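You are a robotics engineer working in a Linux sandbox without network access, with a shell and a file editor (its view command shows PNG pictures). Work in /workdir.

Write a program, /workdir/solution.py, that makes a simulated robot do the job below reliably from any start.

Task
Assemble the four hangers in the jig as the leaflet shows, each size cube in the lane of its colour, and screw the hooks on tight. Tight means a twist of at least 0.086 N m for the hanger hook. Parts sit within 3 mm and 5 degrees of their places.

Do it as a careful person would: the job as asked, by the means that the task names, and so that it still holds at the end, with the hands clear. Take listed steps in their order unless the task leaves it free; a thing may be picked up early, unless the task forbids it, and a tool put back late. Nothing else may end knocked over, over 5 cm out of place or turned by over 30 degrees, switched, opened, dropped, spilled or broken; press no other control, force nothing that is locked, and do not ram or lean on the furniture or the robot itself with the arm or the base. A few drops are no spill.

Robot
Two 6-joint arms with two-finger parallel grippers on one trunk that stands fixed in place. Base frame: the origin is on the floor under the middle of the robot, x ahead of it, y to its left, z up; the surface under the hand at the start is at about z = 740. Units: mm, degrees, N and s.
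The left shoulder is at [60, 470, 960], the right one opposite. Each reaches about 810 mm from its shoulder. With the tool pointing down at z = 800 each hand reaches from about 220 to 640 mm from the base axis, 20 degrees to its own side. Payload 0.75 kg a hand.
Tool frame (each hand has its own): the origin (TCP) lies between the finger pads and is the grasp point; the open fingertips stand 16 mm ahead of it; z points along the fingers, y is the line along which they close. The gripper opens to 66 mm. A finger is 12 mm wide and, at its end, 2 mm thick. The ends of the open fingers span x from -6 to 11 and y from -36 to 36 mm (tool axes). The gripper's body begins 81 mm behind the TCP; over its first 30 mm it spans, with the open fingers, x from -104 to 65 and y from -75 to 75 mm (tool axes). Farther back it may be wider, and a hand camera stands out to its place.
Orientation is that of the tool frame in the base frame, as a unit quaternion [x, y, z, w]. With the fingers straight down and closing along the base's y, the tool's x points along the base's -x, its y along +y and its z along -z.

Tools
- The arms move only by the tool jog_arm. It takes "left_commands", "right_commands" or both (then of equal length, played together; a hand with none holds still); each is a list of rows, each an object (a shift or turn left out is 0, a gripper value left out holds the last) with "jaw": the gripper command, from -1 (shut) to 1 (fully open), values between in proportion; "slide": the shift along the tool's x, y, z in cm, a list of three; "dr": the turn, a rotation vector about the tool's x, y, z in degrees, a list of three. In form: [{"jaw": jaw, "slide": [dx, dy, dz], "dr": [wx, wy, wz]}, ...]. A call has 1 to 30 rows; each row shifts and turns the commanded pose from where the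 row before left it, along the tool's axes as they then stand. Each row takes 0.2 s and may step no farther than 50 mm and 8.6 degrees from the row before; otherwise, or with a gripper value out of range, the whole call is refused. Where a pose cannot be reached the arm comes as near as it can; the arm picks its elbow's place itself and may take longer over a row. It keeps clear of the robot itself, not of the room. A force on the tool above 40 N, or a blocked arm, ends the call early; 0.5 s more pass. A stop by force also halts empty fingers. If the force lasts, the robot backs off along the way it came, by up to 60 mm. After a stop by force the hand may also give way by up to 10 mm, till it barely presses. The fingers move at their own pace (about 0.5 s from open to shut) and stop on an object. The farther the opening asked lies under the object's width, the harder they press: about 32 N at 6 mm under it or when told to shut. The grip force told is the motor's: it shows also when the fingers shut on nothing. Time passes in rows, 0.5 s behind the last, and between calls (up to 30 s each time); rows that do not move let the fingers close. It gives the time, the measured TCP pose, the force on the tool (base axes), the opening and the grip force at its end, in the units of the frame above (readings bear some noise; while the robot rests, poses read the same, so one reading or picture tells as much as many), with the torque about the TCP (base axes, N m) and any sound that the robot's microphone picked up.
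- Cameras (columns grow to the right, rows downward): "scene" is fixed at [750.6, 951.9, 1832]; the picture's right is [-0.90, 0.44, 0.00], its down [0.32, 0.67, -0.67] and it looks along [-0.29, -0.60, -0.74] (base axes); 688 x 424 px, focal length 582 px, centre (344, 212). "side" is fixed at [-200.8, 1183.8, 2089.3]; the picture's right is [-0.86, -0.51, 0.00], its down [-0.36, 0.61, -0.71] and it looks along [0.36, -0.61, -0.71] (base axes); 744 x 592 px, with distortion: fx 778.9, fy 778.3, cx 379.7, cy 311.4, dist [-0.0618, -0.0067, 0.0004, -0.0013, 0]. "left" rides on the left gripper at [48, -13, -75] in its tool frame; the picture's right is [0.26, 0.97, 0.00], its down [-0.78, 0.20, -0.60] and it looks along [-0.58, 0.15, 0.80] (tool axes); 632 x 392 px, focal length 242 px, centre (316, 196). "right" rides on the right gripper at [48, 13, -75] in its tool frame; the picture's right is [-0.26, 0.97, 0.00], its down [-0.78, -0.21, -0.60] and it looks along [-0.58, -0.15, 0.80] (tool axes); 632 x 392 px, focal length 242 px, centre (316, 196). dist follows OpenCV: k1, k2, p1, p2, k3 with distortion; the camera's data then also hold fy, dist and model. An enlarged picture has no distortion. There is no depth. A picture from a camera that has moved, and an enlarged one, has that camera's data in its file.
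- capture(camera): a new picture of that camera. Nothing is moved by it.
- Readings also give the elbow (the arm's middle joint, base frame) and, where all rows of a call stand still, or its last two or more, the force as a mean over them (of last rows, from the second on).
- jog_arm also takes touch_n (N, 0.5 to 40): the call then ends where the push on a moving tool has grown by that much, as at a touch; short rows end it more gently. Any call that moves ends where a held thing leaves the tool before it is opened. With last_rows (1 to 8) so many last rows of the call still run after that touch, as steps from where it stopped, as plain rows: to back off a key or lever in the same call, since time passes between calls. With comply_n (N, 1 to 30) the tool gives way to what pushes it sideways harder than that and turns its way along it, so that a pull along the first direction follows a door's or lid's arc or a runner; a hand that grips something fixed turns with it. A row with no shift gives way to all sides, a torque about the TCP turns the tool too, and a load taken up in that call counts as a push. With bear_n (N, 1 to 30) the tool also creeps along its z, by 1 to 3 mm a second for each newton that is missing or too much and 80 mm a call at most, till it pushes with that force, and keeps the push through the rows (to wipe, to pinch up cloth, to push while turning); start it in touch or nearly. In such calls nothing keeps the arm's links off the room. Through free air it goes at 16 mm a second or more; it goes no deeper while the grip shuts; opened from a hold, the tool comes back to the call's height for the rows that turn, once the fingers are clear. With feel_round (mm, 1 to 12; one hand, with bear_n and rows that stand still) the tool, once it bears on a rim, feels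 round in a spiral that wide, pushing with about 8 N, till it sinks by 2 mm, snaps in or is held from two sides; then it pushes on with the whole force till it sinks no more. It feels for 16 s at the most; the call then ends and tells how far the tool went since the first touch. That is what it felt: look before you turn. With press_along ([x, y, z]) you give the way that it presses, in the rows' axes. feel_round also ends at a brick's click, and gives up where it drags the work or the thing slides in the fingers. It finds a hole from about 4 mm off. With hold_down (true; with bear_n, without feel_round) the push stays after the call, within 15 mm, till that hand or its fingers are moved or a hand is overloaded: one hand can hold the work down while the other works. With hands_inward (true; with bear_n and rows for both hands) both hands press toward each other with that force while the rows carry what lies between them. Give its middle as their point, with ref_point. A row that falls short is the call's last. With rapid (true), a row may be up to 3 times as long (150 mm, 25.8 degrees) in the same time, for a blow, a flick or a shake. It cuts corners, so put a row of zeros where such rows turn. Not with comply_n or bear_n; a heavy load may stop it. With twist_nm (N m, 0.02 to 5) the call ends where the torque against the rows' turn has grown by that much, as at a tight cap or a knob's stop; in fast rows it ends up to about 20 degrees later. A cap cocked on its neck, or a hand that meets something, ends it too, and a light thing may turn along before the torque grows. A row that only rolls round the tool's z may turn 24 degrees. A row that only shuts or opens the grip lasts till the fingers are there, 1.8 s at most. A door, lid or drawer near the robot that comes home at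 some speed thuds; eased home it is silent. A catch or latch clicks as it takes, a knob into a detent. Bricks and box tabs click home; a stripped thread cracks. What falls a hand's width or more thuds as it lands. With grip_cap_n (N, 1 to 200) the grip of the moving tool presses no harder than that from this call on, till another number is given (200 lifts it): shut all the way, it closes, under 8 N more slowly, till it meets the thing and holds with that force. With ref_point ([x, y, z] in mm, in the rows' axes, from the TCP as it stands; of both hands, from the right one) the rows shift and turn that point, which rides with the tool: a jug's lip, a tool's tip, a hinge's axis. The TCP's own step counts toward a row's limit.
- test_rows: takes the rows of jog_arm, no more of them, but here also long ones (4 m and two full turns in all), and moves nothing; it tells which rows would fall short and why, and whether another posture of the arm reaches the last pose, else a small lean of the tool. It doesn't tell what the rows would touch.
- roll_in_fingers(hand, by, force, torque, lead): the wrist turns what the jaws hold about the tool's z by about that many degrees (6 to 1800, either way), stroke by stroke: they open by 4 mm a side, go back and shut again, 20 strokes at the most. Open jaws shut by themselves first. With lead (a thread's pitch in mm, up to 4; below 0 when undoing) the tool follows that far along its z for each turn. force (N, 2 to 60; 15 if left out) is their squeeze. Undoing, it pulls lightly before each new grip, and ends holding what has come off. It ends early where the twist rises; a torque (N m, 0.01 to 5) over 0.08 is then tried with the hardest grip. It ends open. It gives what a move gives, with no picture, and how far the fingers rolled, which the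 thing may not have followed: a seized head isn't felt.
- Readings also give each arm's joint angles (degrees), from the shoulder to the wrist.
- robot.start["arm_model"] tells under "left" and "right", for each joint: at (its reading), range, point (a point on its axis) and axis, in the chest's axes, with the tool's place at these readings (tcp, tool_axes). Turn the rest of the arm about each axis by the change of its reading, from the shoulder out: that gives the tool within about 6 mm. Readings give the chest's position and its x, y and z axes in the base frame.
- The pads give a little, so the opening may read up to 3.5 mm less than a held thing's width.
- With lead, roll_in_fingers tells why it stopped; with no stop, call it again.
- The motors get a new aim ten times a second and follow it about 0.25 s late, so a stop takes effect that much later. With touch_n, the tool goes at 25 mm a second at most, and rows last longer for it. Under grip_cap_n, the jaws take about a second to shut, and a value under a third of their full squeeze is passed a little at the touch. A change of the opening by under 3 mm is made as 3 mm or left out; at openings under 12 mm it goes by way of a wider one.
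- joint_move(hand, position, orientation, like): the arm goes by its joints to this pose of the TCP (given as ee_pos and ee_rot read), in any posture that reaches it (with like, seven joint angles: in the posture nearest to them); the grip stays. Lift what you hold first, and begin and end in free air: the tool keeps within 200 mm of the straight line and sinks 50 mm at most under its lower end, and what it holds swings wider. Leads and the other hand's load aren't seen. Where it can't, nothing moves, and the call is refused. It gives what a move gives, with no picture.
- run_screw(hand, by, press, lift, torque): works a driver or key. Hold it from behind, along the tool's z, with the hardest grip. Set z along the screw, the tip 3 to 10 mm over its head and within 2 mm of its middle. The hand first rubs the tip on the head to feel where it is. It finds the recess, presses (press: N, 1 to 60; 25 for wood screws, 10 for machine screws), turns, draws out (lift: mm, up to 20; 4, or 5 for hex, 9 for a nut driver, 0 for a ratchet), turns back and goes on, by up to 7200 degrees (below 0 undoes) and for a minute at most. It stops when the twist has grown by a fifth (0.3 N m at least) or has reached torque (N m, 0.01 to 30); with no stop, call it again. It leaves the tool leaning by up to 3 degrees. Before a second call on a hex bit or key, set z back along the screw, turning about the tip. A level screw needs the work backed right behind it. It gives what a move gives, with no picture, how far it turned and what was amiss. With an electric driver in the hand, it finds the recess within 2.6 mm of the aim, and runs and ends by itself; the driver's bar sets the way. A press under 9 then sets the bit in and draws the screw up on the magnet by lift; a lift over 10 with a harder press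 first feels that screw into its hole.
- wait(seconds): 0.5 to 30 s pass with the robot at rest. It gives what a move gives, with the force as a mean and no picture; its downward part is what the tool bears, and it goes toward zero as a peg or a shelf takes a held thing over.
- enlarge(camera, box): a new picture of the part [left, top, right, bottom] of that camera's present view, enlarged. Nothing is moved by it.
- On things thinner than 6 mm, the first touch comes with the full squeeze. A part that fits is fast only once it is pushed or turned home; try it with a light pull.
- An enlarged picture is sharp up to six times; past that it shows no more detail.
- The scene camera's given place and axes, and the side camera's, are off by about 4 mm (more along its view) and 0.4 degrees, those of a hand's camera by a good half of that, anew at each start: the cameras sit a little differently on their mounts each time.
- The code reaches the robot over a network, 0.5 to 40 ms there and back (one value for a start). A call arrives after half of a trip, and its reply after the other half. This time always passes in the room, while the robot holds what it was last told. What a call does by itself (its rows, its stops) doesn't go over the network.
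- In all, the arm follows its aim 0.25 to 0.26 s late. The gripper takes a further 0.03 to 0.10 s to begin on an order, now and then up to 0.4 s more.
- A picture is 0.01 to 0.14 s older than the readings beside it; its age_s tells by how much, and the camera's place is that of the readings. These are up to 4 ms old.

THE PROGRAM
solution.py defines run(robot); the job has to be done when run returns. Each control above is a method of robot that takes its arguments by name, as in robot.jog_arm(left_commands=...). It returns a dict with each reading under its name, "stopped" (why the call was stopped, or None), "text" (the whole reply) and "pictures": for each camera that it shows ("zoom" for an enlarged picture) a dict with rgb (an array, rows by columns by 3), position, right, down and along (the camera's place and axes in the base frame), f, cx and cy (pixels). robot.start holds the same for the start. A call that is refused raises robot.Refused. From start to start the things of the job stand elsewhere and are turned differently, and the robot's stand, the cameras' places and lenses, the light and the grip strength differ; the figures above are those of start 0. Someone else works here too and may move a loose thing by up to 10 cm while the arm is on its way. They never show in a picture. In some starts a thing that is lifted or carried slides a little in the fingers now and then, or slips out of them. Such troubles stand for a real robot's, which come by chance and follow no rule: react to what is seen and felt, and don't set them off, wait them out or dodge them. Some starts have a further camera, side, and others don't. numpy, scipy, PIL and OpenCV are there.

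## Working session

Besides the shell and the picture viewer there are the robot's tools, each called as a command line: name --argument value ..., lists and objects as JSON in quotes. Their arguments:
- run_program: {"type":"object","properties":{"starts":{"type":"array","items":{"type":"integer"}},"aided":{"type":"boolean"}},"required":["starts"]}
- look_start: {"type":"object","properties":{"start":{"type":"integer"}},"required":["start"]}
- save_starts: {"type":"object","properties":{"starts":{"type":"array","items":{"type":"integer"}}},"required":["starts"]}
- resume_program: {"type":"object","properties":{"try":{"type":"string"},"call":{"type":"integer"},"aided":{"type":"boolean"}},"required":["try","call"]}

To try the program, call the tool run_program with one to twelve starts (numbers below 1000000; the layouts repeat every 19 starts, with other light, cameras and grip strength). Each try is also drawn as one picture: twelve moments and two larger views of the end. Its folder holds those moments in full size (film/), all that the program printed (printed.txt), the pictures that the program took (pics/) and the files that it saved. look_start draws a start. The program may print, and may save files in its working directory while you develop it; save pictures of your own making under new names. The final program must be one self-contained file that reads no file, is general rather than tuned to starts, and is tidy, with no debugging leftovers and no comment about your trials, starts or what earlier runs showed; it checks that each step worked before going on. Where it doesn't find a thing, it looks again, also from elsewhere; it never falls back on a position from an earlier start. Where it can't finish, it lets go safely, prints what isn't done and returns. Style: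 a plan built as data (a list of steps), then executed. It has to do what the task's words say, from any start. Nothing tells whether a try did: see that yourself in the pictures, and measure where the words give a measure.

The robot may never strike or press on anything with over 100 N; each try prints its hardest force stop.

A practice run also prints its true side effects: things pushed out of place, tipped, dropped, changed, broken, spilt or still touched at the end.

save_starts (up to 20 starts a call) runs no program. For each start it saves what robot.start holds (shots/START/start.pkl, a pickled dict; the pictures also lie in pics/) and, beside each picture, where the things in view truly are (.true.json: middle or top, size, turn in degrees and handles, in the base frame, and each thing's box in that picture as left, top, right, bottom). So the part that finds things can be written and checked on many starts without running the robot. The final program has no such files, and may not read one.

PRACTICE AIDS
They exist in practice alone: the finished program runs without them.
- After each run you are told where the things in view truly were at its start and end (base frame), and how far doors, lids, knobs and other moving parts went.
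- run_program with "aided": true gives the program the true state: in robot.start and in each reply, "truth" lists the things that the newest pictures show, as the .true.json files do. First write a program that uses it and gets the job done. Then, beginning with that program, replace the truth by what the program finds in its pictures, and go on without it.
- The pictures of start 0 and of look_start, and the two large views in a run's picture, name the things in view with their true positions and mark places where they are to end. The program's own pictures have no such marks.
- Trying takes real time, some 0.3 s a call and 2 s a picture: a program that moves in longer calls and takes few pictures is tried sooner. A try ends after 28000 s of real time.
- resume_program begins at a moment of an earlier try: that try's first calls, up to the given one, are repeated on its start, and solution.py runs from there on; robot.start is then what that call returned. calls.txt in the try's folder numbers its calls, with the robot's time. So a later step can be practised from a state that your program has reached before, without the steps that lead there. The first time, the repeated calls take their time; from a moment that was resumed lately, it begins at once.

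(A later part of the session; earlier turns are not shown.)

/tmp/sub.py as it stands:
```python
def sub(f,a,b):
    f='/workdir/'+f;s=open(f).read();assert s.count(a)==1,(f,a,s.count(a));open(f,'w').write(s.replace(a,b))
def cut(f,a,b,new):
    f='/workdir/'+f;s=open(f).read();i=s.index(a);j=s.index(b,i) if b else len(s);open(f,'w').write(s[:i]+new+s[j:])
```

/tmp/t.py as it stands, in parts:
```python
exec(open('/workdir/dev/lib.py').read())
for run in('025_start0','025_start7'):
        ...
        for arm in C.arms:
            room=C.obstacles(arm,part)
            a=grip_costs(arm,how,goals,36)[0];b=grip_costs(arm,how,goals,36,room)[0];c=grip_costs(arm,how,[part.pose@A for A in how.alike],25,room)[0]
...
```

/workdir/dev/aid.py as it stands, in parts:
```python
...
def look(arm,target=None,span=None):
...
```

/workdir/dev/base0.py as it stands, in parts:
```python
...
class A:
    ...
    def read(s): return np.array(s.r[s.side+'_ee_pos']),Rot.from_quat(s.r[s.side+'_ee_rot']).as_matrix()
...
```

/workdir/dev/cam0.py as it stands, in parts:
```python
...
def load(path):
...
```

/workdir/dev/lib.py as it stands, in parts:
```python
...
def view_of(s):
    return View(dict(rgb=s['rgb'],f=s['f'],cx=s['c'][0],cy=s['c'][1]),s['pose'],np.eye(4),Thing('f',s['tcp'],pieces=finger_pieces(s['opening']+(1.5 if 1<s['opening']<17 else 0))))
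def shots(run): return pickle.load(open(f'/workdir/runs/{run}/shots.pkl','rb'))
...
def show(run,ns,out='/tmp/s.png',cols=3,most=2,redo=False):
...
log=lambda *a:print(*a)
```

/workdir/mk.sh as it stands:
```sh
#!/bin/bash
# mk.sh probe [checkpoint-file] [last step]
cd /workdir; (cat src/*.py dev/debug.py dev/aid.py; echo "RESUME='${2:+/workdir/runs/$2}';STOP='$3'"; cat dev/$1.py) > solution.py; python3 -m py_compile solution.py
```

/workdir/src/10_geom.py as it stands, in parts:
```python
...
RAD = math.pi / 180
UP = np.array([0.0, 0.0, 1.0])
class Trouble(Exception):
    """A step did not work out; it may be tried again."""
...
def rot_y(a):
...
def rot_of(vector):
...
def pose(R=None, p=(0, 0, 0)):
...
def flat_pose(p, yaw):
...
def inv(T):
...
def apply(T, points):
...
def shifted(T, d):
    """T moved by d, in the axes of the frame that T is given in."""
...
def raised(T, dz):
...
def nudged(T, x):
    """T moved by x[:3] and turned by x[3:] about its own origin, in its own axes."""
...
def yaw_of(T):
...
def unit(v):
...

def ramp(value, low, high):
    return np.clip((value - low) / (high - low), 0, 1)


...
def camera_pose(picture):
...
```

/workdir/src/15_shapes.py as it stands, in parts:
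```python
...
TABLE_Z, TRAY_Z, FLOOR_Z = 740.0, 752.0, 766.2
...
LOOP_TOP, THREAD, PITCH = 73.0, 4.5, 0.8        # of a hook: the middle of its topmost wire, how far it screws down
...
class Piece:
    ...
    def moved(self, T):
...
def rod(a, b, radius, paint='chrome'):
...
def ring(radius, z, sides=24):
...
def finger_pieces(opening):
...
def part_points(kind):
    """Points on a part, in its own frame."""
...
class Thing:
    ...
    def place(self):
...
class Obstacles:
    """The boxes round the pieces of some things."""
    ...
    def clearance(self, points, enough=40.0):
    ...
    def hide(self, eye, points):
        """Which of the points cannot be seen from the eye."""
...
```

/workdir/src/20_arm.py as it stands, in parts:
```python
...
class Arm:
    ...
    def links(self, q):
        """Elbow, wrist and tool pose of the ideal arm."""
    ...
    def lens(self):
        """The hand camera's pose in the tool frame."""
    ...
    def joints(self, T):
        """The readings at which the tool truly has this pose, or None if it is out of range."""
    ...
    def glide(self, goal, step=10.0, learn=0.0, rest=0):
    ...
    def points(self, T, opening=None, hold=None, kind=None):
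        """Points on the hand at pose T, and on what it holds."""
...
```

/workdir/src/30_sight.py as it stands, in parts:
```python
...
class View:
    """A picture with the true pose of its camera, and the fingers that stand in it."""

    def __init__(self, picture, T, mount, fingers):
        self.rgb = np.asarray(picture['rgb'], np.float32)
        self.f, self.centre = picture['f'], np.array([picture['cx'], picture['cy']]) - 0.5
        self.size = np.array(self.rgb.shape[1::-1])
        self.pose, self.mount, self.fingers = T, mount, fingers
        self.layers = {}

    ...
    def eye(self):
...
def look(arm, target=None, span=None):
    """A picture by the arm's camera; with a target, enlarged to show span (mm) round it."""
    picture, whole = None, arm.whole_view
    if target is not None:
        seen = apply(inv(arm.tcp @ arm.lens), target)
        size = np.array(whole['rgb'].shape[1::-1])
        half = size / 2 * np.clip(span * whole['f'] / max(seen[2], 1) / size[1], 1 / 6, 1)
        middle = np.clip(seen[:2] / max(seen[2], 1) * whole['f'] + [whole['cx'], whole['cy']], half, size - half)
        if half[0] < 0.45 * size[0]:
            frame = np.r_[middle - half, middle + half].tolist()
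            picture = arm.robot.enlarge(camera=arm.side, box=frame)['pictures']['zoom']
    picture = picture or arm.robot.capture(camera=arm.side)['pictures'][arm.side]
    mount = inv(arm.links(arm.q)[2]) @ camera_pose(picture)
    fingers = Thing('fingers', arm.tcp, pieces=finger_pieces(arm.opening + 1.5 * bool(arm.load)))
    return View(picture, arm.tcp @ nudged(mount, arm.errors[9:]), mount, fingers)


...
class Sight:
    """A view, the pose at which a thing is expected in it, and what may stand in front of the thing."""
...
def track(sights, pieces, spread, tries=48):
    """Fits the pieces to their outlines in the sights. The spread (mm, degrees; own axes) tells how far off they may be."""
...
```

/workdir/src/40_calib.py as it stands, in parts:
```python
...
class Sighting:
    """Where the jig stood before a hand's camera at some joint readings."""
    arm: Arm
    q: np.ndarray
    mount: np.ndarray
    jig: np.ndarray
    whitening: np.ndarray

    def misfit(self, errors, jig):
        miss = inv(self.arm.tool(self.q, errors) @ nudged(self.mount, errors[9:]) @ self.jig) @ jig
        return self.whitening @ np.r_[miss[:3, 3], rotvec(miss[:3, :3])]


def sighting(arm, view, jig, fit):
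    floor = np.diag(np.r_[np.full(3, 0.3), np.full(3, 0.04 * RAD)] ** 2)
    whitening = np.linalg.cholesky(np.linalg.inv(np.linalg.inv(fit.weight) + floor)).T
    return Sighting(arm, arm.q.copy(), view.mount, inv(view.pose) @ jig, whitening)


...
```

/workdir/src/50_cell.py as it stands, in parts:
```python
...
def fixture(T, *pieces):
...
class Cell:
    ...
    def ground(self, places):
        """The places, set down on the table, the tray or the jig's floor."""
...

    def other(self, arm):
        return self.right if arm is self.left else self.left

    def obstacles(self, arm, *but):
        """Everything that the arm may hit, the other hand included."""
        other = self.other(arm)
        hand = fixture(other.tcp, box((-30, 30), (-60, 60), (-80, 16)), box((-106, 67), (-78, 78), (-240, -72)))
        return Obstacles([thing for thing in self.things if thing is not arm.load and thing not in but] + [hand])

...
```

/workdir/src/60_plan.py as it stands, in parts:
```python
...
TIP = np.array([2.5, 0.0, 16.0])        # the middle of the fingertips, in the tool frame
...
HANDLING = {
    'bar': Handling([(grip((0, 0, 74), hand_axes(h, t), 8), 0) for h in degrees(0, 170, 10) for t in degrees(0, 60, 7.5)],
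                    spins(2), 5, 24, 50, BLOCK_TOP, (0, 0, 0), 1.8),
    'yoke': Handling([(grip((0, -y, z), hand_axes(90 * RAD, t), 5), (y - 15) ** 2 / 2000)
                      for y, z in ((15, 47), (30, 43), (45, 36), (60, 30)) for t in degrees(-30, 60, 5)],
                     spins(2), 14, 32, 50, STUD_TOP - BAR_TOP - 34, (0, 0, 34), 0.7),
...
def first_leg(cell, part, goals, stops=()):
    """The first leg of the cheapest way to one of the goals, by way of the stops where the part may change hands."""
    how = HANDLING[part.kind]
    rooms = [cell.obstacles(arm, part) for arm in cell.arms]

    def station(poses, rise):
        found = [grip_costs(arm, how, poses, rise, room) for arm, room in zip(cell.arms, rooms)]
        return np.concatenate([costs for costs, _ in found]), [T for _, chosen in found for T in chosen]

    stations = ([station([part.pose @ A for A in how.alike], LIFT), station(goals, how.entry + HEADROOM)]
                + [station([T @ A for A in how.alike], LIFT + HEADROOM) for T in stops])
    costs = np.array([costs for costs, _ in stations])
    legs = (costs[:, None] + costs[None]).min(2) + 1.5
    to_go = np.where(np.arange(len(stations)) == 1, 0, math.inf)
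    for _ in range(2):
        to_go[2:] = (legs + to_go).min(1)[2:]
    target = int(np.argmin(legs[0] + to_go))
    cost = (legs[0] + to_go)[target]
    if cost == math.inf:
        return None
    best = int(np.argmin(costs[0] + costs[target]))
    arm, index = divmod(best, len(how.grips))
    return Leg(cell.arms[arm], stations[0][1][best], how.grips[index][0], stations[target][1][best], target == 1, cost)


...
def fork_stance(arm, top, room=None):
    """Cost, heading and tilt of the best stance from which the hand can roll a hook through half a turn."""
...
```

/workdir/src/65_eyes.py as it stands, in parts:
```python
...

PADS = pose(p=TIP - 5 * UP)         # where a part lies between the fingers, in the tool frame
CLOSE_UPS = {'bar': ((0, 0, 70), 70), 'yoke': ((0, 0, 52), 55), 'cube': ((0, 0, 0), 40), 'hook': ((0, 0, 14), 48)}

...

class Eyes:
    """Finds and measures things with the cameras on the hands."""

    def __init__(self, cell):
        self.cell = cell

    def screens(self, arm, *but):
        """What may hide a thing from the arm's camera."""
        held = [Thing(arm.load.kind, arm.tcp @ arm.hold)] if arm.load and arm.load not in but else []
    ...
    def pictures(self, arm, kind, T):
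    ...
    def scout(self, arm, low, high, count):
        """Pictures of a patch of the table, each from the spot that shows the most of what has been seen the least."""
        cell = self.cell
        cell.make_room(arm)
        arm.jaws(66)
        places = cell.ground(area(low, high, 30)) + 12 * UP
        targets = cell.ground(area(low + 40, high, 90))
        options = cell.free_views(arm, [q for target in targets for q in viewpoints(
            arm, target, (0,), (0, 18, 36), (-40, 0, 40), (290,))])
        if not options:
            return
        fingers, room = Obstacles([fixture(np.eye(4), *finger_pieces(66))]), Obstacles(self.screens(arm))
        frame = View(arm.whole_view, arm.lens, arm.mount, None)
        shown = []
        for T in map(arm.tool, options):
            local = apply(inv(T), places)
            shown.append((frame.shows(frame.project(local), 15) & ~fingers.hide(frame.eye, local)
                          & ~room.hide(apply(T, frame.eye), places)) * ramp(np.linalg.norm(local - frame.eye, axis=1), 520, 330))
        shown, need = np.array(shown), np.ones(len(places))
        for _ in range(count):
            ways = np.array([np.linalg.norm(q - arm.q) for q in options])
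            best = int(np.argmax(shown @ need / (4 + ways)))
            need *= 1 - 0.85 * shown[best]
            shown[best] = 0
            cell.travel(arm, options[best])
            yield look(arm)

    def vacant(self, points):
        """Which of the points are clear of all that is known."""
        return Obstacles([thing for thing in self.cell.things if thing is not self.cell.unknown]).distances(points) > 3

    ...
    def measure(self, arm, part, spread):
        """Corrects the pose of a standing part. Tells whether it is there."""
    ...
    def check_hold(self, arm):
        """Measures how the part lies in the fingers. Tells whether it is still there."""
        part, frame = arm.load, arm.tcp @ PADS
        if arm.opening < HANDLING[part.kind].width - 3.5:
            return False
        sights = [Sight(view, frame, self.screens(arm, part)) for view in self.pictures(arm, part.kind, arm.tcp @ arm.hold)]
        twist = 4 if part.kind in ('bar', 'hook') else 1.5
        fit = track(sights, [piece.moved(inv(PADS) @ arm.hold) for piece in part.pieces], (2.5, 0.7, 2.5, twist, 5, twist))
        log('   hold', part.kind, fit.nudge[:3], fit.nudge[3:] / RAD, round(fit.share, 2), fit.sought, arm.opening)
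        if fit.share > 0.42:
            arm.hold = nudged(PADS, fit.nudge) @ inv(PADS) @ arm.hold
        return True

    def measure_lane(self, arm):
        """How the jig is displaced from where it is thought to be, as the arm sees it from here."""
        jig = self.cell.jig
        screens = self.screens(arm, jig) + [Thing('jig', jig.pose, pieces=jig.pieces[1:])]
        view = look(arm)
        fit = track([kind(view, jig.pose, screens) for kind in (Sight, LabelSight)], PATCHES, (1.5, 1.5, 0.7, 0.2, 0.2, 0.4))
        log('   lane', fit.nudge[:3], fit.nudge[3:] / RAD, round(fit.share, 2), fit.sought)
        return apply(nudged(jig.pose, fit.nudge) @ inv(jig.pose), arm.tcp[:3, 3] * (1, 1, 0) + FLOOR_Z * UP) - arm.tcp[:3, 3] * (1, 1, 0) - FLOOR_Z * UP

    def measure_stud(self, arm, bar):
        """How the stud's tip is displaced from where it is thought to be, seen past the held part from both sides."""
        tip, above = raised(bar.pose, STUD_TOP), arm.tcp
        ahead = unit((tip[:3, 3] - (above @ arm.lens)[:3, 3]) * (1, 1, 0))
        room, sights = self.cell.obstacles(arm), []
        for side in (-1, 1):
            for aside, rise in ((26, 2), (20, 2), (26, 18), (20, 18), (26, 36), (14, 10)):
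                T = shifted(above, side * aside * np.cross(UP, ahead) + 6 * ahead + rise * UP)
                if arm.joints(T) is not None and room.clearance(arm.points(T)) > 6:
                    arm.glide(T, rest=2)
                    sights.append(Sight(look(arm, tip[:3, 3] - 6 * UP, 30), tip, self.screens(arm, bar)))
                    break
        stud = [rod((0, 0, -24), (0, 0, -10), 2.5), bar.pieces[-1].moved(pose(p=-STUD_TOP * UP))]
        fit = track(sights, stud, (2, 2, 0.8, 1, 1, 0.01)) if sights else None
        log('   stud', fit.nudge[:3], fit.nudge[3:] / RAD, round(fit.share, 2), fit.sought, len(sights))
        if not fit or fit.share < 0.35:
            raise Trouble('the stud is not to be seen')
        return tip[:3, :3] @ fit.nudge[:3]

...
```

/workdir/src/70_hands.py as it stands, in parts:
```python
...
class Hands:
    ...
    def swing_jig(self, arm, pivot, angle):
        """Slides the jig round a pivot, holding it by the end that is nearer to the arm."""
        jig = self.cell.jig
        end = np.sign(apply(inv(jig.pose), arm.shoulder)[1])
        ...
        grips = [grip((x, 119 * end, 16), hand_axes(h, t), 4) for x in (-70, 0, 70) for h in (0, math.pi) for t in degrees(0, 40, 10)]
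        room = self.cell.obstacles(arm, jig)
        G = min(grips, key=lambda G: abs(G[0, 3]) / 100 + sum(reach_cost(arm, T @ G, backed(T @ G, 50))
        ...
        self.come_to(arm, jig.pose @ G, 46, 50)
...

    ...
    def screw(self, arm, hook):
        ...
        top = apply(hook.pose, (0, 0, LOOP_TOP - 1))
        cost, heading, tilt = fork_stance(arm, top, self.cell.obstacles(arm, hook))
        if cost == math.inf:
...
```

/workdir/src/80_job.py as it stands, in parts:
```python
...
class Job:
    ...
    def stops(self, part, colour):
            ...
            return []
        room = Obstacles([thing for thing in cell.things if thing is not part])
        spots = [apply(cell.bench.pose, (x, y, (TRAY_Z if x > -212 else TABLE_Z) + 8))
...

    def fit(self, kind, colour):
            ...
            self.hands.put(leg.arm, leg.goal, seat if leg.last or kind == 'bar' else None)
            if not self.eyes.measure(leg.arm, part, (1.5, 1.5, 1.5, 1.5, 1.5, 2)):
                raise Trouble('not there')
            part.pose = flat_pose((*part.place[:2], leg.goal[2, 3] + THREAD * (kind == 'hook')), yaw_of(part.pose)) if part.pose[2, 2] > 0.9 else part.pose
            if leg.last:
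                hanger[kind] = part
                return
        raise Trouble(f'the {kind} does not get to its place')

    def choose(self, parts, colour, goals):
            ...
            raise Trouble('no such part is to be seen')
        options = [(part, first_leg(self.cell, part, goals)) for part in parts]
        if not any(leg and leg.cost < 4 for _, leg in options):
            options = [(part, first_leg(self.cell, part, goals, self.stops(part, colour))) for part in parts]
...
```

```bash
cd /workdir; python3 - <<'E'
exec(open('/tmp/sub.py').read())
sub('src/30_sight.py','''    def __init__(self, picture, T, mount, fingers):''','''    def __init__(self, picture, T, fingers=None):''')
sub('src/30_sight.py','''self.pose, self.mount, self.fingers = T, mount, fingers''','''self.pose, self.fingers = T, fingers''')
sub('src/30_sight.py','''    mount = inv(arm.links(arm.q)[2]) @ camera_pose(picture)
''','')
sub('src/30_sight.py','''View(picture, arm.tcp @ nudged(mount, arm.errors[9:]), mount, fingers)''','''View(picture, arm.tcp @ arm.lens, fingers)''')
sub('src/40_calib.py','''    mount: np.ndarray
''','')
sub('src/40_calib.py','nudged(self.mount, errors[9:])','nudged(self.arm.mount, errors[9:])')
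sub('src/40_calib.py','arm.q.copy(), view.mount, inv','arm.q.copy(), inv')
sub('src/65_eyes.py','View(arm.whole_view, arm.lens, arm.mount, None)','View(arm.whole_view, arm.lens)')
s=open('dev/lib.py').read().replace(",np.eye(4),Thing('f'",",Thing('f'");open('dev/lib.py','w').write(s)

sub('src/10_geom.py','''def ramp(''','''def swing(a, b):
    """The least rotation that takes direction a to direction b."""
    return rot_of(unit(np.cross(a, b)) * math.acos(np.clip(unit(a) @ unit(b), -1, 1)))


def ramp(''')
sub('src/50_cell.py','''    def other(self, arm):''','''    def rested(self, part):
        """The part's pose, with its lowest point on the ground."""
        return raised(part.pose, self.ground(part.place[None])[0, 2] - apply(part.pose, part_points(part.kind))[:, 2].min())

    def other(self, arm):''')
sub('src/50_cell.py','''    def obstacles(self, arm, *but):
''','''    def scenery(self, *but):
        return Obstacles([thing for thing in self.things if thing not in but])

    def obstacles(self, arm, *but):
''')
sub('src/60_plan.py','''    rooms = [cell.obstacles(arm, part) for arm in cell.arms]
''','''    room = cell.scenery(part)
''')
sub('src/60_plan.py','''for arm, room in zip(cell.arms, rooms)]''','''for arm in cell.arms]''')
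sub('src/65_eyes.py','''Obstacles([thing for thing in self.cell.things if thing is not self.cell.unknown]).distances''','''self.cell.scenery(self.cell.unknown).distances''')
sub('src/80_job.py','''Obstacles([thing for thing in cell.things if thing is not part])''','''cell.scenery(part)''')
sub('src/70_hands.py','''fork_stance(arm, top, self.cell.obstacles(arm, hook))''','''fork_stance(arm, top, self.cell.scenery(hook))''')
sub('src/70_hands.py','''room = self.cell.obstacles(arm, jig)''','''room = self.cell.scenery(jig)''')
cut('src/65_eyes.py','''        part, frame = arm.load, arm.tcp @ PADS''','''    def measure_lane''','''        part = arm.load
        if arm.opening < HANDLING[part.kind].width - 3.5:
            return False
        frame, hold = squared(part.kind, arm.hold)
        sights = [Sight(view, arm.tcp @ frame, self.screens(arm, part)) for view in self.pictures(arm, part.kind, arm.tcp @ hold)]
        spin = 4 if part.kind in ROUND else 0.5
        fit = track(sights, [piece.moved(inv(frame) @ hold) for piece in part.pieces], (2.5, 0.7, 2.5, 0.5, 5, spin))
        log('   hold', part.kind, fit.nudge[:3], fit.nudge[3:] / RAD, round(fit.share, 2), fit.sought, arm.opening)
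        if fit.share > 0.42:
            arm.hold = nudged(frame, fit.nudge) @ inv(frame) @ hold
        return True

''')
sub('src/65_eyes.py','''PADS = pose(p=TIP - 5 * UP)         # where a part lies between the fingers, in the tool frame
''','''PADS = TIP - 5 * UP         # where a part lies between the fingers, in the tool frame
ROUND = ('bar', 'hook')     # are held by a round stem
''')
sub('src/65_eyes.py','''class Eyes:''','''def squared(kind, hold):
    """A frame between the pads, with its z along the part's stem if it has one; and the hold, set square to the pads."""
    axes = hold[:3, :3]
    if kind in ROUND:
        stem = unit(axes[:, 2] * (1, 0, 1))
        frame, turn = rot_y(math.atan2(stem[0], stem[2])), swing(axes[:, 2], stem)
    else:
        face = axes[:, np.argmax(abs(axes[1]))]
        frame, turn = np.eye(3), swing(face, face * (0, 1, 0))
    return pose(frame, PADS), pose(turn, PADS - turn @ PADS) @ hold


class Eyes:''')
cut('src/80_job.py',"            if not self.eyes.measure(leg.arm, part, (1.5","        raise Trouble(f'the {kind} does not get",'''            if not self.eyes.measure(leg.arm, part, (1.5, 1.5, 1.5, 1.5, 1.5, 2)):
                raise Trouble('not there')
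            if leg.last:
                part.pose = flat_pose(part.place * (1, 1, 0) + FLOOR_Z * UP if kind == 'bar' else raised(leg.goal, THREAD * (kind == 'hook'))[:3, 3],
                                      yaw_of(part.pose if kind == 'hook' else leg.goal))
                hanger[kind] = part
                return
''')
sub('src/80_job.py','''        options = [(part, first_leg(self.cell, part, goals)) for part in parts]
''','''        for part in parts:
            part.pose = self.cell.rested(part)
        options = [(part, first_leg(self.cell, part, goals)) for part in parts]
''')
s=open('/tmp/t.py').read().replace("C.obstacles(arm,part)","C.scenery(part);part.pose=C.rested(part)");open('/tmp/t.py','w').write(s)
E
python3 /tmp/t.py; ./mk.sh full 025_start7/ck_yoke_red.pkl; grep yoke_red runs/025_start7/printed.txt
```

```text
red [353.27 -43.96 766.2 ] [353.95 -39.03 778.2 ]
yellow [422.81 -40.49 766.2 ] [423.55 -39.27 778.2 ]
green [494.28 -38.36 766.2 ] [492.94 -41.82 778.2 ]
blue [563.45 -34.64 766.2 ] [563.43 -33.05 778.2 ]
red left goal free 0.01 24 goal 0.01 24 start 0.0 19 both 0.03
red right goal free 0.0 25 goal 0.0 24 start inf 0 both inf
yellow left goal free 0.04 20 goal 0.04 20 start 0.0 20 both 0.08
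yellow right goal free 0.0 25 goal 0.0 25 start inf 0 both inf
green left goal free 0.16 14 goal 0.16 14 start 0.0 20 both 0.3
green right goal free 0.04 22 goal 0.04 22 start inf 0 both inf
blue left goal free 1.5 4 goal 1.58 4 start 0.0 22 both 3.26
blue right goal free 0.14 14 goal 0.16 13 start inf 0 both inf
red [316.9  -72.23 766.2 ] [320.25 -69.68 778.2 ]
yellow [387.12 -73.29 766.2 ] [386.59 -72.43 778.2 ]
green [458.06 -73.24 766.2 ] [457.53 -73.89 778.2 ]
blue [527.83 -73.9  766.2 ] [531.98 -71.62 778.2 ]
red left goal free 0.02 24 goal 0.02 24 start 0.0 20 both 0.05
red right goal free 0.0 25 goal 0.0 25 start inf 0 both inf
yellow left goal free 0.06 20 goal 0.06 20 start 1.47 5 both 1.59
yellow right goal free 0.0 25 goal 0.0 25 start inf 0 both inf
green left goal free 0.16 14 goal 0.16 14 start 0.0 19 both 0.32
green right goal free 0.0 25 goal 0.0 25 start inf 0 both inf
blue left goal free 1.61 4 goal 1.7 4 start 0.02 11 both inf
blue right goal free 0.04 22 goal 0.04 22 start inf 0 both inf
[yoke_red call 356 t 446 cpu 41]
```

resume_program --try "025_start7" --call 356 --aided true

```text
start 7: the program ran to its end; ended at 697 s after 182 calls; force stops 0; side effects: hg hook0 is still touched; picture: runs/026_start7/film.png
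truly, at the start (base frame, mm): hanger jig middle [415.0, -70.0, 771.0], turned -90.0 degrees; hanger bar middle [385.0, 233.0, 799.0], turned -90.0 degrees; hanger yoke middle [385.0, -373.0, 781.0], turned -90.0 degrees; red size cube middle [276.0, 255.0, 760.0], turned -94.0 degrees; hanger bar middle [440.0, 233.0, 799.0], turned -90.0 degrees; hanger yoke middle [440.0, -373.0, 781.0], turned -90.0 degrees; yellow size cube middle [370.0, 386.0, 748.0], turned 120.0 degrees; hanger bar middle [495.0, 233.0, 799.0], turned -90.0 degrees; hanger yoke middle [495.0, -373.0, 781.0], turned -90.0 degrees; green size cube middle [353.0, 234.0, 760.0], turned 39.0 degrees; hanger bar middle [550.0, 233.0, 799.0], turned -90.0 degrees; hanger yoke middle [550.0, -373.0, 781.0], turned -90.0 degrees; blue size cube middle [237.0, 162.0, 748.0], turned 9.0 degrees; hanger hook middle [305.0, -275.0, 789.0], turned 0.0 degrees; hanger hook middle [305.0, -343.0, 789.0], turned 0.0 degrees; hanger hook middle [305.0, -411.0, 789.0], turned 0.0 degrees
truly, at the end (base frame, mm): hanger jig middle [415.0, -70.0, 771.0], turned -90.0 degrees; hanger bar middle [310.0, -69.0, 813.0], turned 90.0 degrees; hanger yoke middle [450.0, -71.0, 807.0], turned -90.0 degrees; red size cube middle [309.0, -69.0, 844.0], turned 90.0 degrees; hanger bar middle [380.0, -69.0, 813.0], turned 90.0 degrees; hanger yoke middle [520.0, -71.0, 807.0], turned 90.0 degrees; yellow size cube middle [380.0, -69.0, 844.0], turned 90.0 degrees; hanger bar middle [520.0, -71.0, 813.0], turned -90.0 degrees; hanger yoke middle [380.0, -69.0, 807.0], turned -90.0 degrees; green size cube middle [450.0, -71.0, 844.0], turned -88.0 degrees; hanger bar middle [450.0, -71.0, 813.0], turned -90.0 degrees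; hanger yoke middle [310.0, -70.0, 807.0], turned -90.0 degrees; blue size cube middle [520.0, -71.0, 844.0], turned 180.0 degrees; hanger hook middle [529.0, -95.0, 909.0], turned -105.0 degrees; hanger hook middle [305.0, -343.0, 789.0], turned 0.0 degrees; hanger hook middle [305.0, -411.0, 789.0], turned 0.0 degrees
t 3.09
  592  454 f22    measure cube [ 0.95 -0.42 -1.88] [ 0.13  0.11 -0.27] 0.86 191
  594  456 f23    measure cube [-0.03 -0.37 -0.91] [ 0.05 -0.17 -0.07] 0.84 193
  598  460 f24    hold cube [ 0.74 -0.2   0.09] [ 0.17 -0.69 -0.31] 0.68 180 15.4
  604  462 f25    hold cube [-1.43  0.81  3.22] [-0.32  0.24 -0.38] 0.66 187 15.4
  609  466 f26    stud [ 0.01  0.88 -1.09] [0.65 0.34 0.  ] 0.83 121 2
  611  468 f27    hold cube [-0.35  0.12  0.91] [ 0.18  4.08 -0.33] 0.65 191 15.4
  617  475 f27    peck 0 -6.0 [ 0.    0.   -0.18  0.65 -0.46 -0.54] [-0.3  0.9  1.9]
  617  476 f28    hold cube [-0.03  0.02  0.03] [ 0.03 -0.18 -0.25] 0.62 193 15.4
  617  476 f28    after thread (np.float64(0.08970132627336823), np.float64(0.0042726123822901425))
  620  478 f28    down -3.7 [-0.2  -0.04 -3.74] [ 0.  -2.2  0.7]
  624  482 f29    measure cube [ 0.01  1.25 -1.08] [ 0.22 -0.4  -0.32] 0.84 170
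[cube_yellow call 482 t 624 cpu 9]
  624  482 f29 cube red: left from [283.36 252.86 760.03] to [316.9  -72.23 844.2 ] tilt 15 15 cost 1.55
  629  485 f30    measure cube [ 0.49  0.58 -2.39] [-0.04 -0.01  0.31] 0.84 204
  631  487 f31    measure cube [-0.12  0.38 -0.6 ] [ 0.   -0.05 -0.09] 0.85 144
  638  495 f32    hold cube [-0.85 -0.24 -1.57] [-0.72  0.22  0.18] 0.84 201 15.4
  649  498 f33    hold cube [ 0.46 -0.07 -0.62] [-0.88  0.15 -0.07] 0.84 201 15.4
  654  502 f34    stud [ 0.69 -0.37 -1.24] [ 0.42 -0.13 -0.  ] 0.75 261 2
  656  504 f35    hold cube [-0.    0.02  0.01] [-0.86  0.11  0.06] 0.84 200 15.4
  659  508 f35    peck 0 -5.2 [ 0.    0.    0.18 -0.09 -0.74 -0.46] [ 0.8 -0.6  0.6]
  659  509 f36    hold cube [-0.18  0.04  0.29] [-0.82 -0.12  0.26] 0.84 200 15.4
  659  509 f36    after thread (np.float64(0.3515142000276273), np.float64(0.004064508881949035))
  662  511 f36    down -1.1 [ 0.33 -0.16 -1.1 ] [-0.6 -0.4  3.2]
  666  515 f37    measure cube [-0.   -0.31 -1.09] [-0.79 -0.05  0.34] 0.82 175
[cube_red call 515 t 666 cpu 11]
  666  515 f37 hook blue: right from [ 308.75 -276.59  752.01] to [527.83 -73.9  852.2 ] tilt 20 20 cost 1.58
  676  520 f38    measure hook [ 0.24  0.06 -1.12] [-0.09  0.04 -1.4 ] 0.68 499
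  679  523 f39    measure hook [ 0.05  0.05 -0.09] [ 0.01  0.28 -0.88] 0.79 600
  684  529 f40    hold hook [0.3  0.91 0.35] [-0.49  0.09  1.46] 0.79 614 11.9
  692  533 f41    hold hook [0.05 0.07 0.56] [-0.6   0.25  0.46] 0.78 614 11.9
  697  537 f42    stud [0. 0. 0.] [0. 0. 0.] 0.0 0 2
  697  537 f42 TROUBLE hook_blue the stud is not to be seen
```

```bash
cd /workdir; cat > p.sh <<'E'
#!/bin/bash
# p.sh RUN [grep-v pattern]
sed 's/  */ /g;s/np.float64//g' /workdir/runs/$1/printed.txt | grep -v -E "${2:-XXXX}" | cut -c1-150
E
chmod +x p.sh; ./p.sh 026_start7 | head -120
```

```text
 0 356 f0 cube blue: left from [243.94 159.73 748.02] to [235.99 52.12 748. ] tilt 15 15 cost 4.38
 459 360 f1 measure cube [-0.3 -0.21 -1.02] [-0.07 -0.03 0.34] 0.73 191
 461 362 f2 measure cube [-0.02 0.08 -0.88] [-0.03 0. -0.05] 0.65 194
 465 367 f3 hold cube [ 0.94 0.29 -1.77] [-0.18 -2.73 0.28] 0.47 200 15.4
 468 369 f4 hold cube [-1.14 0.09 0.49] [ 0.19 -5.97 -0.16] 0.57 191 15.4
 475 376 f4 down 0.7 [ 0.32 -0.18 0.66] [-2.6 4.9 6.9]
 479 380 f5 measure cube [ 0.14 -1.01 -2.02] [ 1.63 0.2 -0.27] 0.88 187
 479 380 f5 cube blue: right from [236.13 51.11 748.26] to [527.83 -73.9 844.2 ] tilt 15 15 cost 2.28
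 496 385 f6 measure cube [ 1.84 0.12 -1.62] [ 0.05 0.08 -1.04] 0.78 206
 498 387 f7 measure cube [-0.12 -0.09 0.28] [-0.1 0.12 -0.39] 0.73 202
 501 391 f8 hold cube [-0.02 0.81 -0.49] [-0.36 0.32 0.76] 0.85 167 15.4
 514 394 f9 hold cube [ 0.11 0.09 -0.18] [-0.3 -0.07 0.42] 0.85 166 15.4
 516 396 f10 stud [ 2.26 0.7 -0.53] [ 0.14 -0.04 0. ] 0.78 129 1
 518 398 f11 hold cube [-0.09 -0. 0.13] [-0.37 -0.02 0.36] 0.86 165 15.4
 524 405 f11 peck 0 -8.1 [ 0. 0. -0.6 -0.08 -0.95 -0.99] [0.3 1.5 0.7]
 524 406 f12 hold cube [ 0.03 0.03 -0.03] [-0.33 0. 0.48] 0.86 165 15.4
 524 406 f12 after thread ((0.047587287835528166), (0.0021803951594495602))
 526 408 f12 down -0.7 [-1.5 0.09 -0.72] [-1.4 -1.3 2.2]
 530 412 f13 measure cube [ 3.39 -0.11 -1.9 ] [-1.76 0.01 -1. ] 0.78 165
[cube_blue call 412 t 530 cpu 5]
 530 412 f13 cube green: left from [360.2 231.85 760.01] to [458.06 -73.24 844.2 ] tilt 40 40 cost 1.82
 541 416 f14 measure cube [ 2.34 1.52 -2.44] [0.16 0.23 1.17] 0.86 167
 543 418 f15 measure cube [-0.16 0.06 -0.01] [-0.12 0.02 -1.38] 0.74 141
 551 427 f16 hold cube [-0.88 -0.32 -2.51] [-0.65 0.4 -0.03] 0.65 178 15.4
 561 430 f17 hold cube [ 0.2 0. -0.16] [-0.73 -0.42 -0.02] 0.79 173 15.4
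 566 434 f18 stud [ 1.4 1.24 -0.74] [-0.04 0.03 0. ] 0.78 342 2
 568 436 f19 hold cube [-0.02 0.01 0.09] [-0.73 0.34 0.03] 0.78 175 15.4
 574 443 f19 peck 0 -5.1 [ 0. 0. -0.54 0.45 -0.12 0.5 ] [0.3 1. 1. ]
 574 444 f20 hold cube [-0.04 0.02 0.03] [-0.77 -0.21 0.11] 0.78 178 15.4
 574 444 f20 after thread ((0.09285364320010699), (0.003944894373610222))
 576 446 f20 down -0.7 [ 0.93 -1.17 -0.7 ] [0.6 0.5 3.1]
 580 450 f21 measure cube [-0.55 -0.06 -0.76] [ 1.09 1.55 -0.32] 0.75 173
[cube_green call 450 t 580 cpu 7]
 580 450 f21 cube yellow: left from [378.13 383.52 748.03] to [387.12 -73.29 844.2 ] tilt 35 35 cost 3.09
 592 454 f22 measure cube [ 0.95 -0.42 -1.88] [ 0.13 0.11 -0.27] 0.86 191
 594 456 f23 measure cube [-0.03 -0.37 -0.91] [ 0.05 -0.17 -0.07] 0.84 193
 598 460 f24 hold cube [ 0.74 -0.2 0.09] [ 0.17 -0.69 -0.31] 0.68 180 15.4
 604 462 f25 hold cube [-1.43 0.81 3.22] [-0.32 0.24 -0.38] 0.66 187 15.4
 609 466 f26 stud [ 0.01 0.88 -1.09] [0.65 0.34 0. ] 0.83 121 2
 611 468 f27 hold cube [-0.35 0.12 0.91] [ 0.18 4.08 -0.33] 0.65 191 15.4
 617 475 f27 peck 0 -6.0 [ 0. 0. -0.18 0.65 -0.46 -0.54] [-0.3 0.9 1.9]
 617 476 f28 hold cube [-0.03 0.02 0.03] [ 0.03 -0.18 -0.25] 0.62 193 15.4
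 617 476 f28 after thread ((0.08970132627336823), (0.0042726123822901425))
 620 478 f28 down -3.7 [-0.2 -0.04 -3.74] [ 0. -2.2 0.7]
 624 482 f29 measure cube [ 0.01 1.25 -1.08] [ 0.22 -0.4 -0.32] 0.84 170
[cube_yellow call 482 t 624 cpu 9]
 624 482 f29 cube red: left from [283.36 252.86 760.03] to [316.9 -72.23 844.2 ] tilt 15 15 cost 1.55
 629 485 f30 measure cube [ 0.49 0.58 -2.39] [-0.04 -0.01 0.31] 0.84 204
 631 487 f31 measure cube [-0.12 0.38 -0.6 ] [ 0. -0.05 -0.09] 0.85 144
 638 495 f32 hold cube [-0.85 -0.24 -1.57] [-0.72 0.22 0.18] 0.84 201 15.4
 649 498 f33 hold cube [ 0.46 -0.07 -0.62] [-0.88 0.15 -0.07] 0.84 201 15.4
 654 502 f34 stud [ 0.69 -0.37 -1.24] [ 0.42 -0.13 -0. ] 0.75 261 2
 656 504 f35 hold cube [-0. 0.02 0.01] [-0.86 0.11 0.06] 0.84 200 15.4
 659 508 f35 peck 0 -5.2 [ 0. 0. 0.18 -0.09 -0.74 -0.46] [ 0.8 -0.6 0.6]
 659 509 f36 hold cube [-0.18 0.04 0.29] [-0.82 -0.12 0.26] 0.84 200 15.4
 659 509 f36 after thread ((0.3515142000276273), (0.004064508881949035))
 662 511 f36 down -1.1 [ 0.33 -0.16 -1.1 ] [-0.6 -0.4 3.2]
 666 515 f37 measure cube [-0. -0.31 -1.09] [-0.79 -0.05 0.34] 0.82 175
[cube_red call 515 t 666 cpu 11]
 666 515 f37 hook blue: right from [ 308.75 -276.59 752.01] to [527.83 -73.9 852.2 ] tilt 20 20 cost 1.58
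 676 520 f38 measure hook [ 0.24 0.06 -1.12] [-0.09 0.04 -1.4 ] 0.68 499
 679 523 f39 measure hook [ 0.05 0.05 -0.09] [ 0.01 0.28 -0.88] 0.79 600
 684 529 f40 hold hook [0.3 0.91 0.35] [-0.49 0.09 1.46] 0.79 614 11.9
 692 533 f41 hold hook [0.05 0.07 0.56] [-0.6 0.25 0.46] 0.78 614 11.9
 697 537 f42 stud [0. 0. 0.] [0. 0. 0.] 0.0 0 2
 697 537 f42 TROUBLE hook_blue the stud is not to be seen
```

```bash
cd /workdir; python3 - <<'E'
exec(open('/workdir/dev/lib.py').read())
show('026_start7',[3,4,24,25,27,34,41,42],cols=4)
E
python3 -c "
import cv2;i=cv2.imread('/tmp/s.png');cv2.imwrite('/tmp/s.png',cv2.resize(i,None,fx=.75,fy=.75,interpolation=cv2.INTER_AREA))"
```

```text
(no output)
```

View /tmp/s.png

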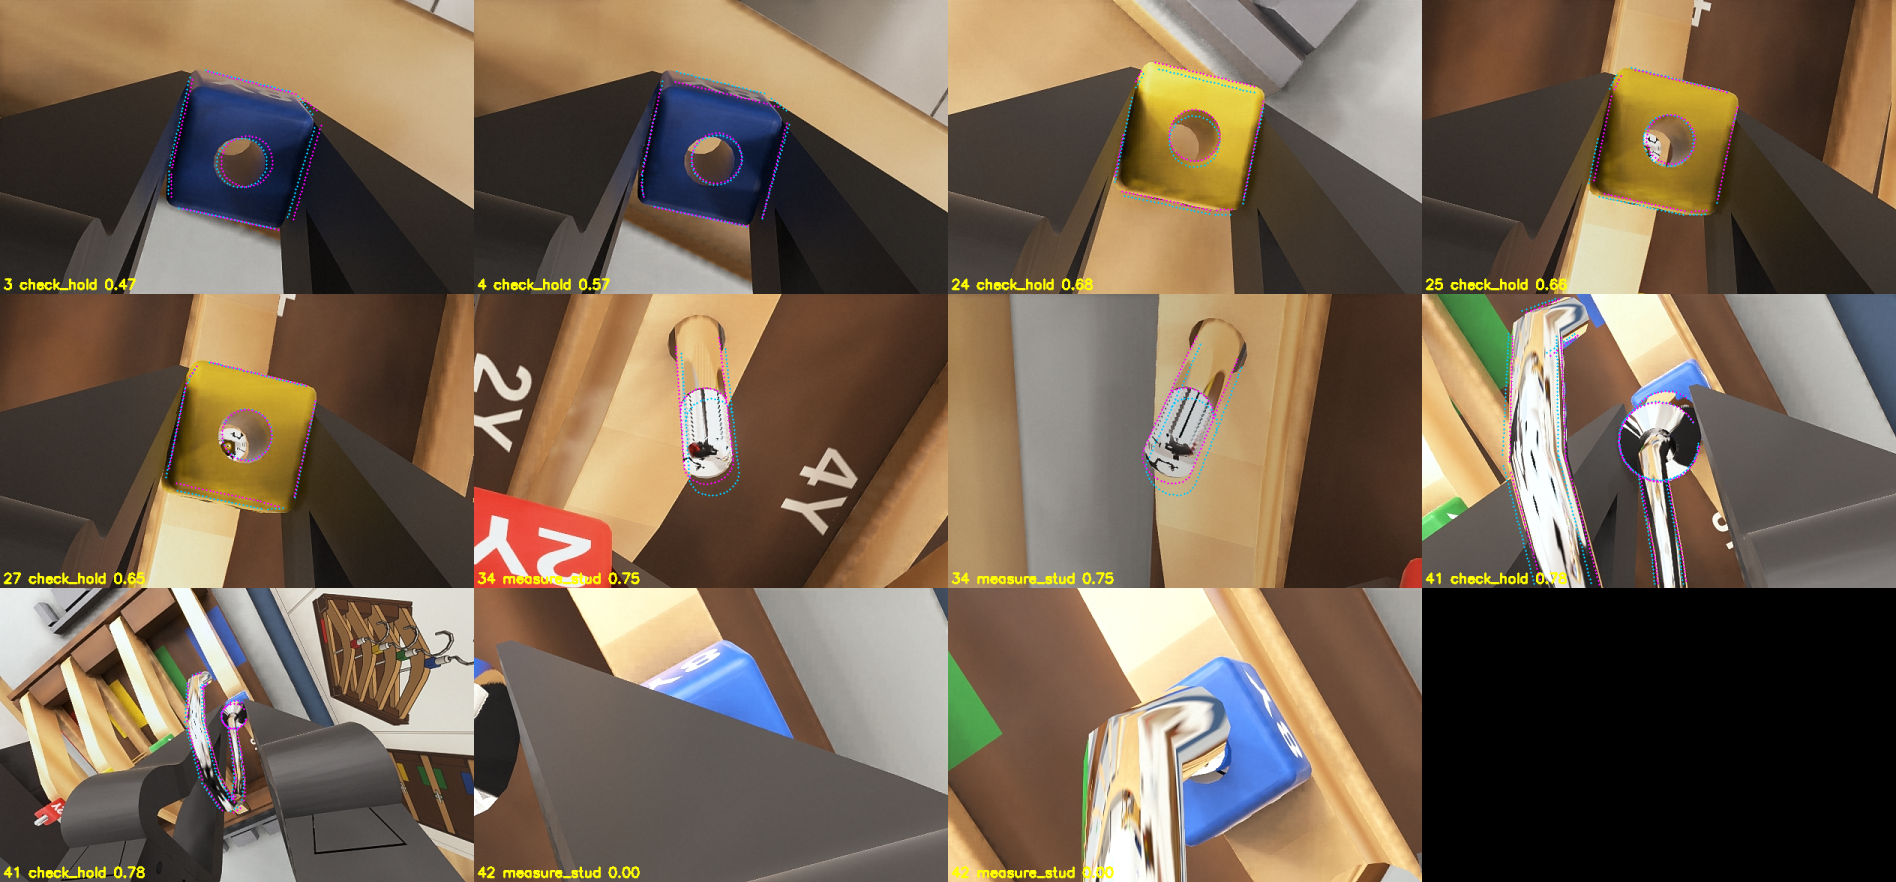

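```bash
cd /workdir; python3 - <<'E'
exec(open('/tmp/sub.py').read())
cut('src/65_eyes.py','''        room, sights = self.cell.obstacles(arm), []''','''        stud = [rod(''','''        carried = Obstacles([fixture(np.eye(4), *finger_pieces(arm.opening + 1.5)), Thing(arm.load.kind, arm.hold)])
        marks = apply(tip, np.r_[ring(5, 1, 8), ring(5, -8, 8)])
        room, sights = self.cell.obstacles(arm), []
        offsets = sorted(product(range(4, 50, 7), range(-12, 50, 9), (2, 16, 32)), key=lambda d: math.dist(d, (24, 6, 0)))
        for side in (-1, 1):
            for aside, forward, rise in offsets:
                T = shifted(above, side * aside * np.cross(UP, ahead) + forward * ahead + rise * UP)
                if (not carried.hide(arm.lens[:3, 3], apply(inv(T), marks)).any() and arm.joints(T) is not None
                        and room.clearance(arm.points(T)) > 6):
                    arm.glide(T, step=14, rest=2)
                    log('     view', side * aside, forward, rise)
                    sights.append(Sight(look(arm, tip[:3, 3] - 6 * UP, 30), tip, self.screens(arm, bar)))
                    break
''')
sub('src/65_eyes.py','''        fit = track(sights, [piece.moved(inv(frame) @ hold) for piece in part.pieces], (2.5, 0.7, 2.5, 0.5, 5, spin))
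        log('   hold', part.kind, fit.nudge[:3], fit.nudge[3:] / RAD, round(fit.share, 2), fit.sought, arm.opening)
''','''        pieces = [piece.moved(inv(frame) @ hold) for piece in part.pieces]
        still, slid = (track(sights, pieces, (slide, 0.7, slide, 0.5, turn, spin)) for slide, turn in ((0.6, 0.7), (4, 8)))
        fit = slid if slid.share > still.share + 0.06 else still
        log('   hold', part.kind, fit.nudge[:3], fit.nudge[3:] / RAD, round(still.share, 2), round(slid.share, 2), fit.sought, arm.opening, 'SLID' * (fit is slid))
''')
E
./mk.sh full 026_start7/ck_cube_red.pkl
```

```text
(no output)
```

resume_program --try "026_start7" --call 515 --aided true

```text
start 7: the program ran to its end; ended at 1309 s after 450 calls; force stops 0; side effects: none; picture: runs/027_start7/film.png
truly, at the start (base frame, mm): hanger jig middle [415.0, -70.0, 771.0], turned -90.0 degrees; hanger bar middle [385.0, 233.0, 799.0], turned -90.0 degrees; hanger yoke middle [385.0, -373.0, 781.0], turned -90.0 degrees; red size cube middle [276.0, 255.0, 760.0], turned -94.0 degrees; hanger bar middle [440.0, 233.0, 799.0], turned -90.0 degrees; hanger yoke middle [440.0, -373.0, 781.0], turned -90.0 degrees; yellow size cube middle [370.0, 386.0, 748.0], turned 120.0 degrees; hanger bar middle [495.0, 233.0, 799.0], turned -90.0 degrees; hanger yoke middle [495.0, -373.0, 781.0], turned -90.0 degrees; green size cube middle [353.0, 234.0, 760.0], turned 39.0 degrees; hanger bar middle [550.0, 233.0, 799.0], turned -90.0 degrees; hanger yoke middle [550.0, -373.0, 781.0], turned -90.0 degrees; blue size cube middle [237.0, 162.0, 748.0], turned 9.0 degrees; hanger hook middle [305.0, -275.0, 789.0], turned 0.0 degrees; hanger hook middle [305.0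, -343.0, 789.0], turned 0.0 degrees; hanger hook middle [305.0, -411.0, 789.0], turned 0.0 degrees
truly, at the end (base frame, mm): hanger jig middle [415.0, -70.0, 771.0], turned -90.0 degrees; hanger bar middle [310.0, -69.0, 813.0], turned 90.0 degrees; hanger yoke middle [450.0, -69.0, 807.0], turned -90.0 degrees; red size cube middle [310.0, -69.0, 844.0], turned 89.0 degrees; hanger bar middle [380.0, -69.0, 813.0], turned 90.0 degrees; hanger yoke middle [520.0, -70.0, 807.0], turned 90.0 degrees; yellow size cube middle [380.0, -70.0, 844.0], turned 90.0 degrees; hanger bar middle [520.0, -70.0, 813.0], turned -90.0 degrees; hanger yoke middle [380.0, -69.0, 807.0], turned -90.0 degrees; green size cube middle [450.0, -69.0, 844.0], turned -91.0 degrees; hanger bar middle [450.0, -69.0, 813.0], turned -90.0 degrees; hanger yoke middle [310.0, -69.0, 807.0], turned -90.0 degrees; blue size cube middle [520.0, -70.0, 844.0], turned 180.0 degrees; hanger hook middle [520.0, -70.0, 889.0], turned -152.0 degrees; hanger hook middle [380.0, -69.0, 889.0], turned -11.0 degrees; hanger hook middle [449.0, -69.0, 889.0], turned 138.0 degrees
rns 6.166347154427337 twist 0.29015405635718666
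[screw_yellow call 847 t 1145 cpu 17]
 1145  847 f39 hook red: right from [ 308.4  -479.62  752.01] to [316.9  -72.23 852.2 ] tilt 5 5 cost 1.51
 1152  851 f40    measure hook [-1.51 -0.53 -1.38] [ 0.14  0.24 -0.28] 0.7 492
 1155  854 f41    measure hook [ 0.09 -0.15  0.75] [-0.16  0.   -0.17] 0.74 550
 1162  863 f43    hold hook [-0.71  0.97  0.29] [-0.48 -0.19  0.98] 0.76 0.77 540 11.9 
 1169  866 f45    hold hook [-0.03  0.04  0.1 ] [-0.42 -0.08 -0.27] 0.78 0.77 531 11.9 
 1171  867 f45      view -25 15 2
 1173  869 f45      view 25 6 2
 1173  870 f46    stud [ 0.35 -1.68 -1.38] [-0.35  0.13  0.  ] 0.83 89 2
 1175  873 f48    hold hook [ 0.1  -0.04 -0.14] [-0.43 -0.01  0.16] 0.78 0.78 530 11.9 
 1181  880 f48    peck 0 0.4 [ 0.    0.   -1.04  1.04  0.01  1.39] [-0.5 -0.7  9.1]
 1187  887 f48    peck 1 -2.7 [0.   0.   0.   0.22 0.26 0.06] [ 0.6 -0.8  6.8]
 1187  889 f50    hold hook [-0.07 -0.    0.14] [-0.6   0.15  0.28] 0.78 0.78 531 11.9 
 1187  889 f50    after thread (np.float64(0.16853985575196553), np.float64(0.006213004751904274))
 1188  890 f50    down 1.0 [0.36 0.07 5.52] [0.7 0.3 7.9]
 1193  895 f51    measure hook [-0.19  0.13  1.72] [-0.07  0.04 -0.55] 0.72 475
[hook_red call 895 t 1193 cpu 20]
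 1193  895 f51    fork 0.11 42 25 46
 1197  899 f52    measure hook [-0.03  1.31  0.63] [-0.33  0.21  0.89] 0.72 478
 1197  899 f52    hook there True
 1203  904 f52    stroke 0 True 117 0.03 4.3 [-0.1 -0.4 -2. ]
 1210  908 f52    stroke 1 True 116 0.06 5.1 [ 0.6 -0.6 -1. ]
 1218  912 f52    stroke 2 True 116 0.02 5.1 [ 0.6 -0.2  0. ]
 1225  916 f52    stroke 3 True 116 0.05 5.4 [ 0.6 -1.1 -0.2]
 1233  921 f52    stroke 4 True 116 0.01 4.6 [0.9 0.2 1. ]
 1240  925 f52    stroke 5 True 116 0.02 4.3 [-0.6 -1.2  0.7]
 1247  929 f52    stroke 6 True 118 0.01 5.1 [-0.2 -1.7 -1. ]
 1255  933 f52    stroke 7 True 118 0.04 5.1 [-0.3 -1.1  0.9]
 1265  940 f52    stroke 8 True 116 -0.02 5.1 [ 1.4  2.2 -1.8]
 1272  944 f52    stroke 9 True 117 0.03 5.4 [ 0.   0.1 -0.2]
 1279  948 f52    stroke 10 True 118 -0.01 4.9 [ 1.3  0.9 -1.6]
 1286  952 f52    stroke 11 True 118 0.05 5.4 [1.  0.5 0.2]
 1296  958 f52    stroke 12 False 113 0.23 3.8 [ 0.2  0.  -1.5]
 1297  959 f52      tighten 119 0.26 5.4
 1298  960 f52      tighten 127 0.12 6.8
 1300  961 f52      tighten 133 0.25 7.8
 1301  962 f52      tighten 140 0.3 8.4
 1304  964 f52    turns 6.1864844332150755 twist 0.2977036875193746
[screw_red call 964 t 1304 cpu 21]
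```

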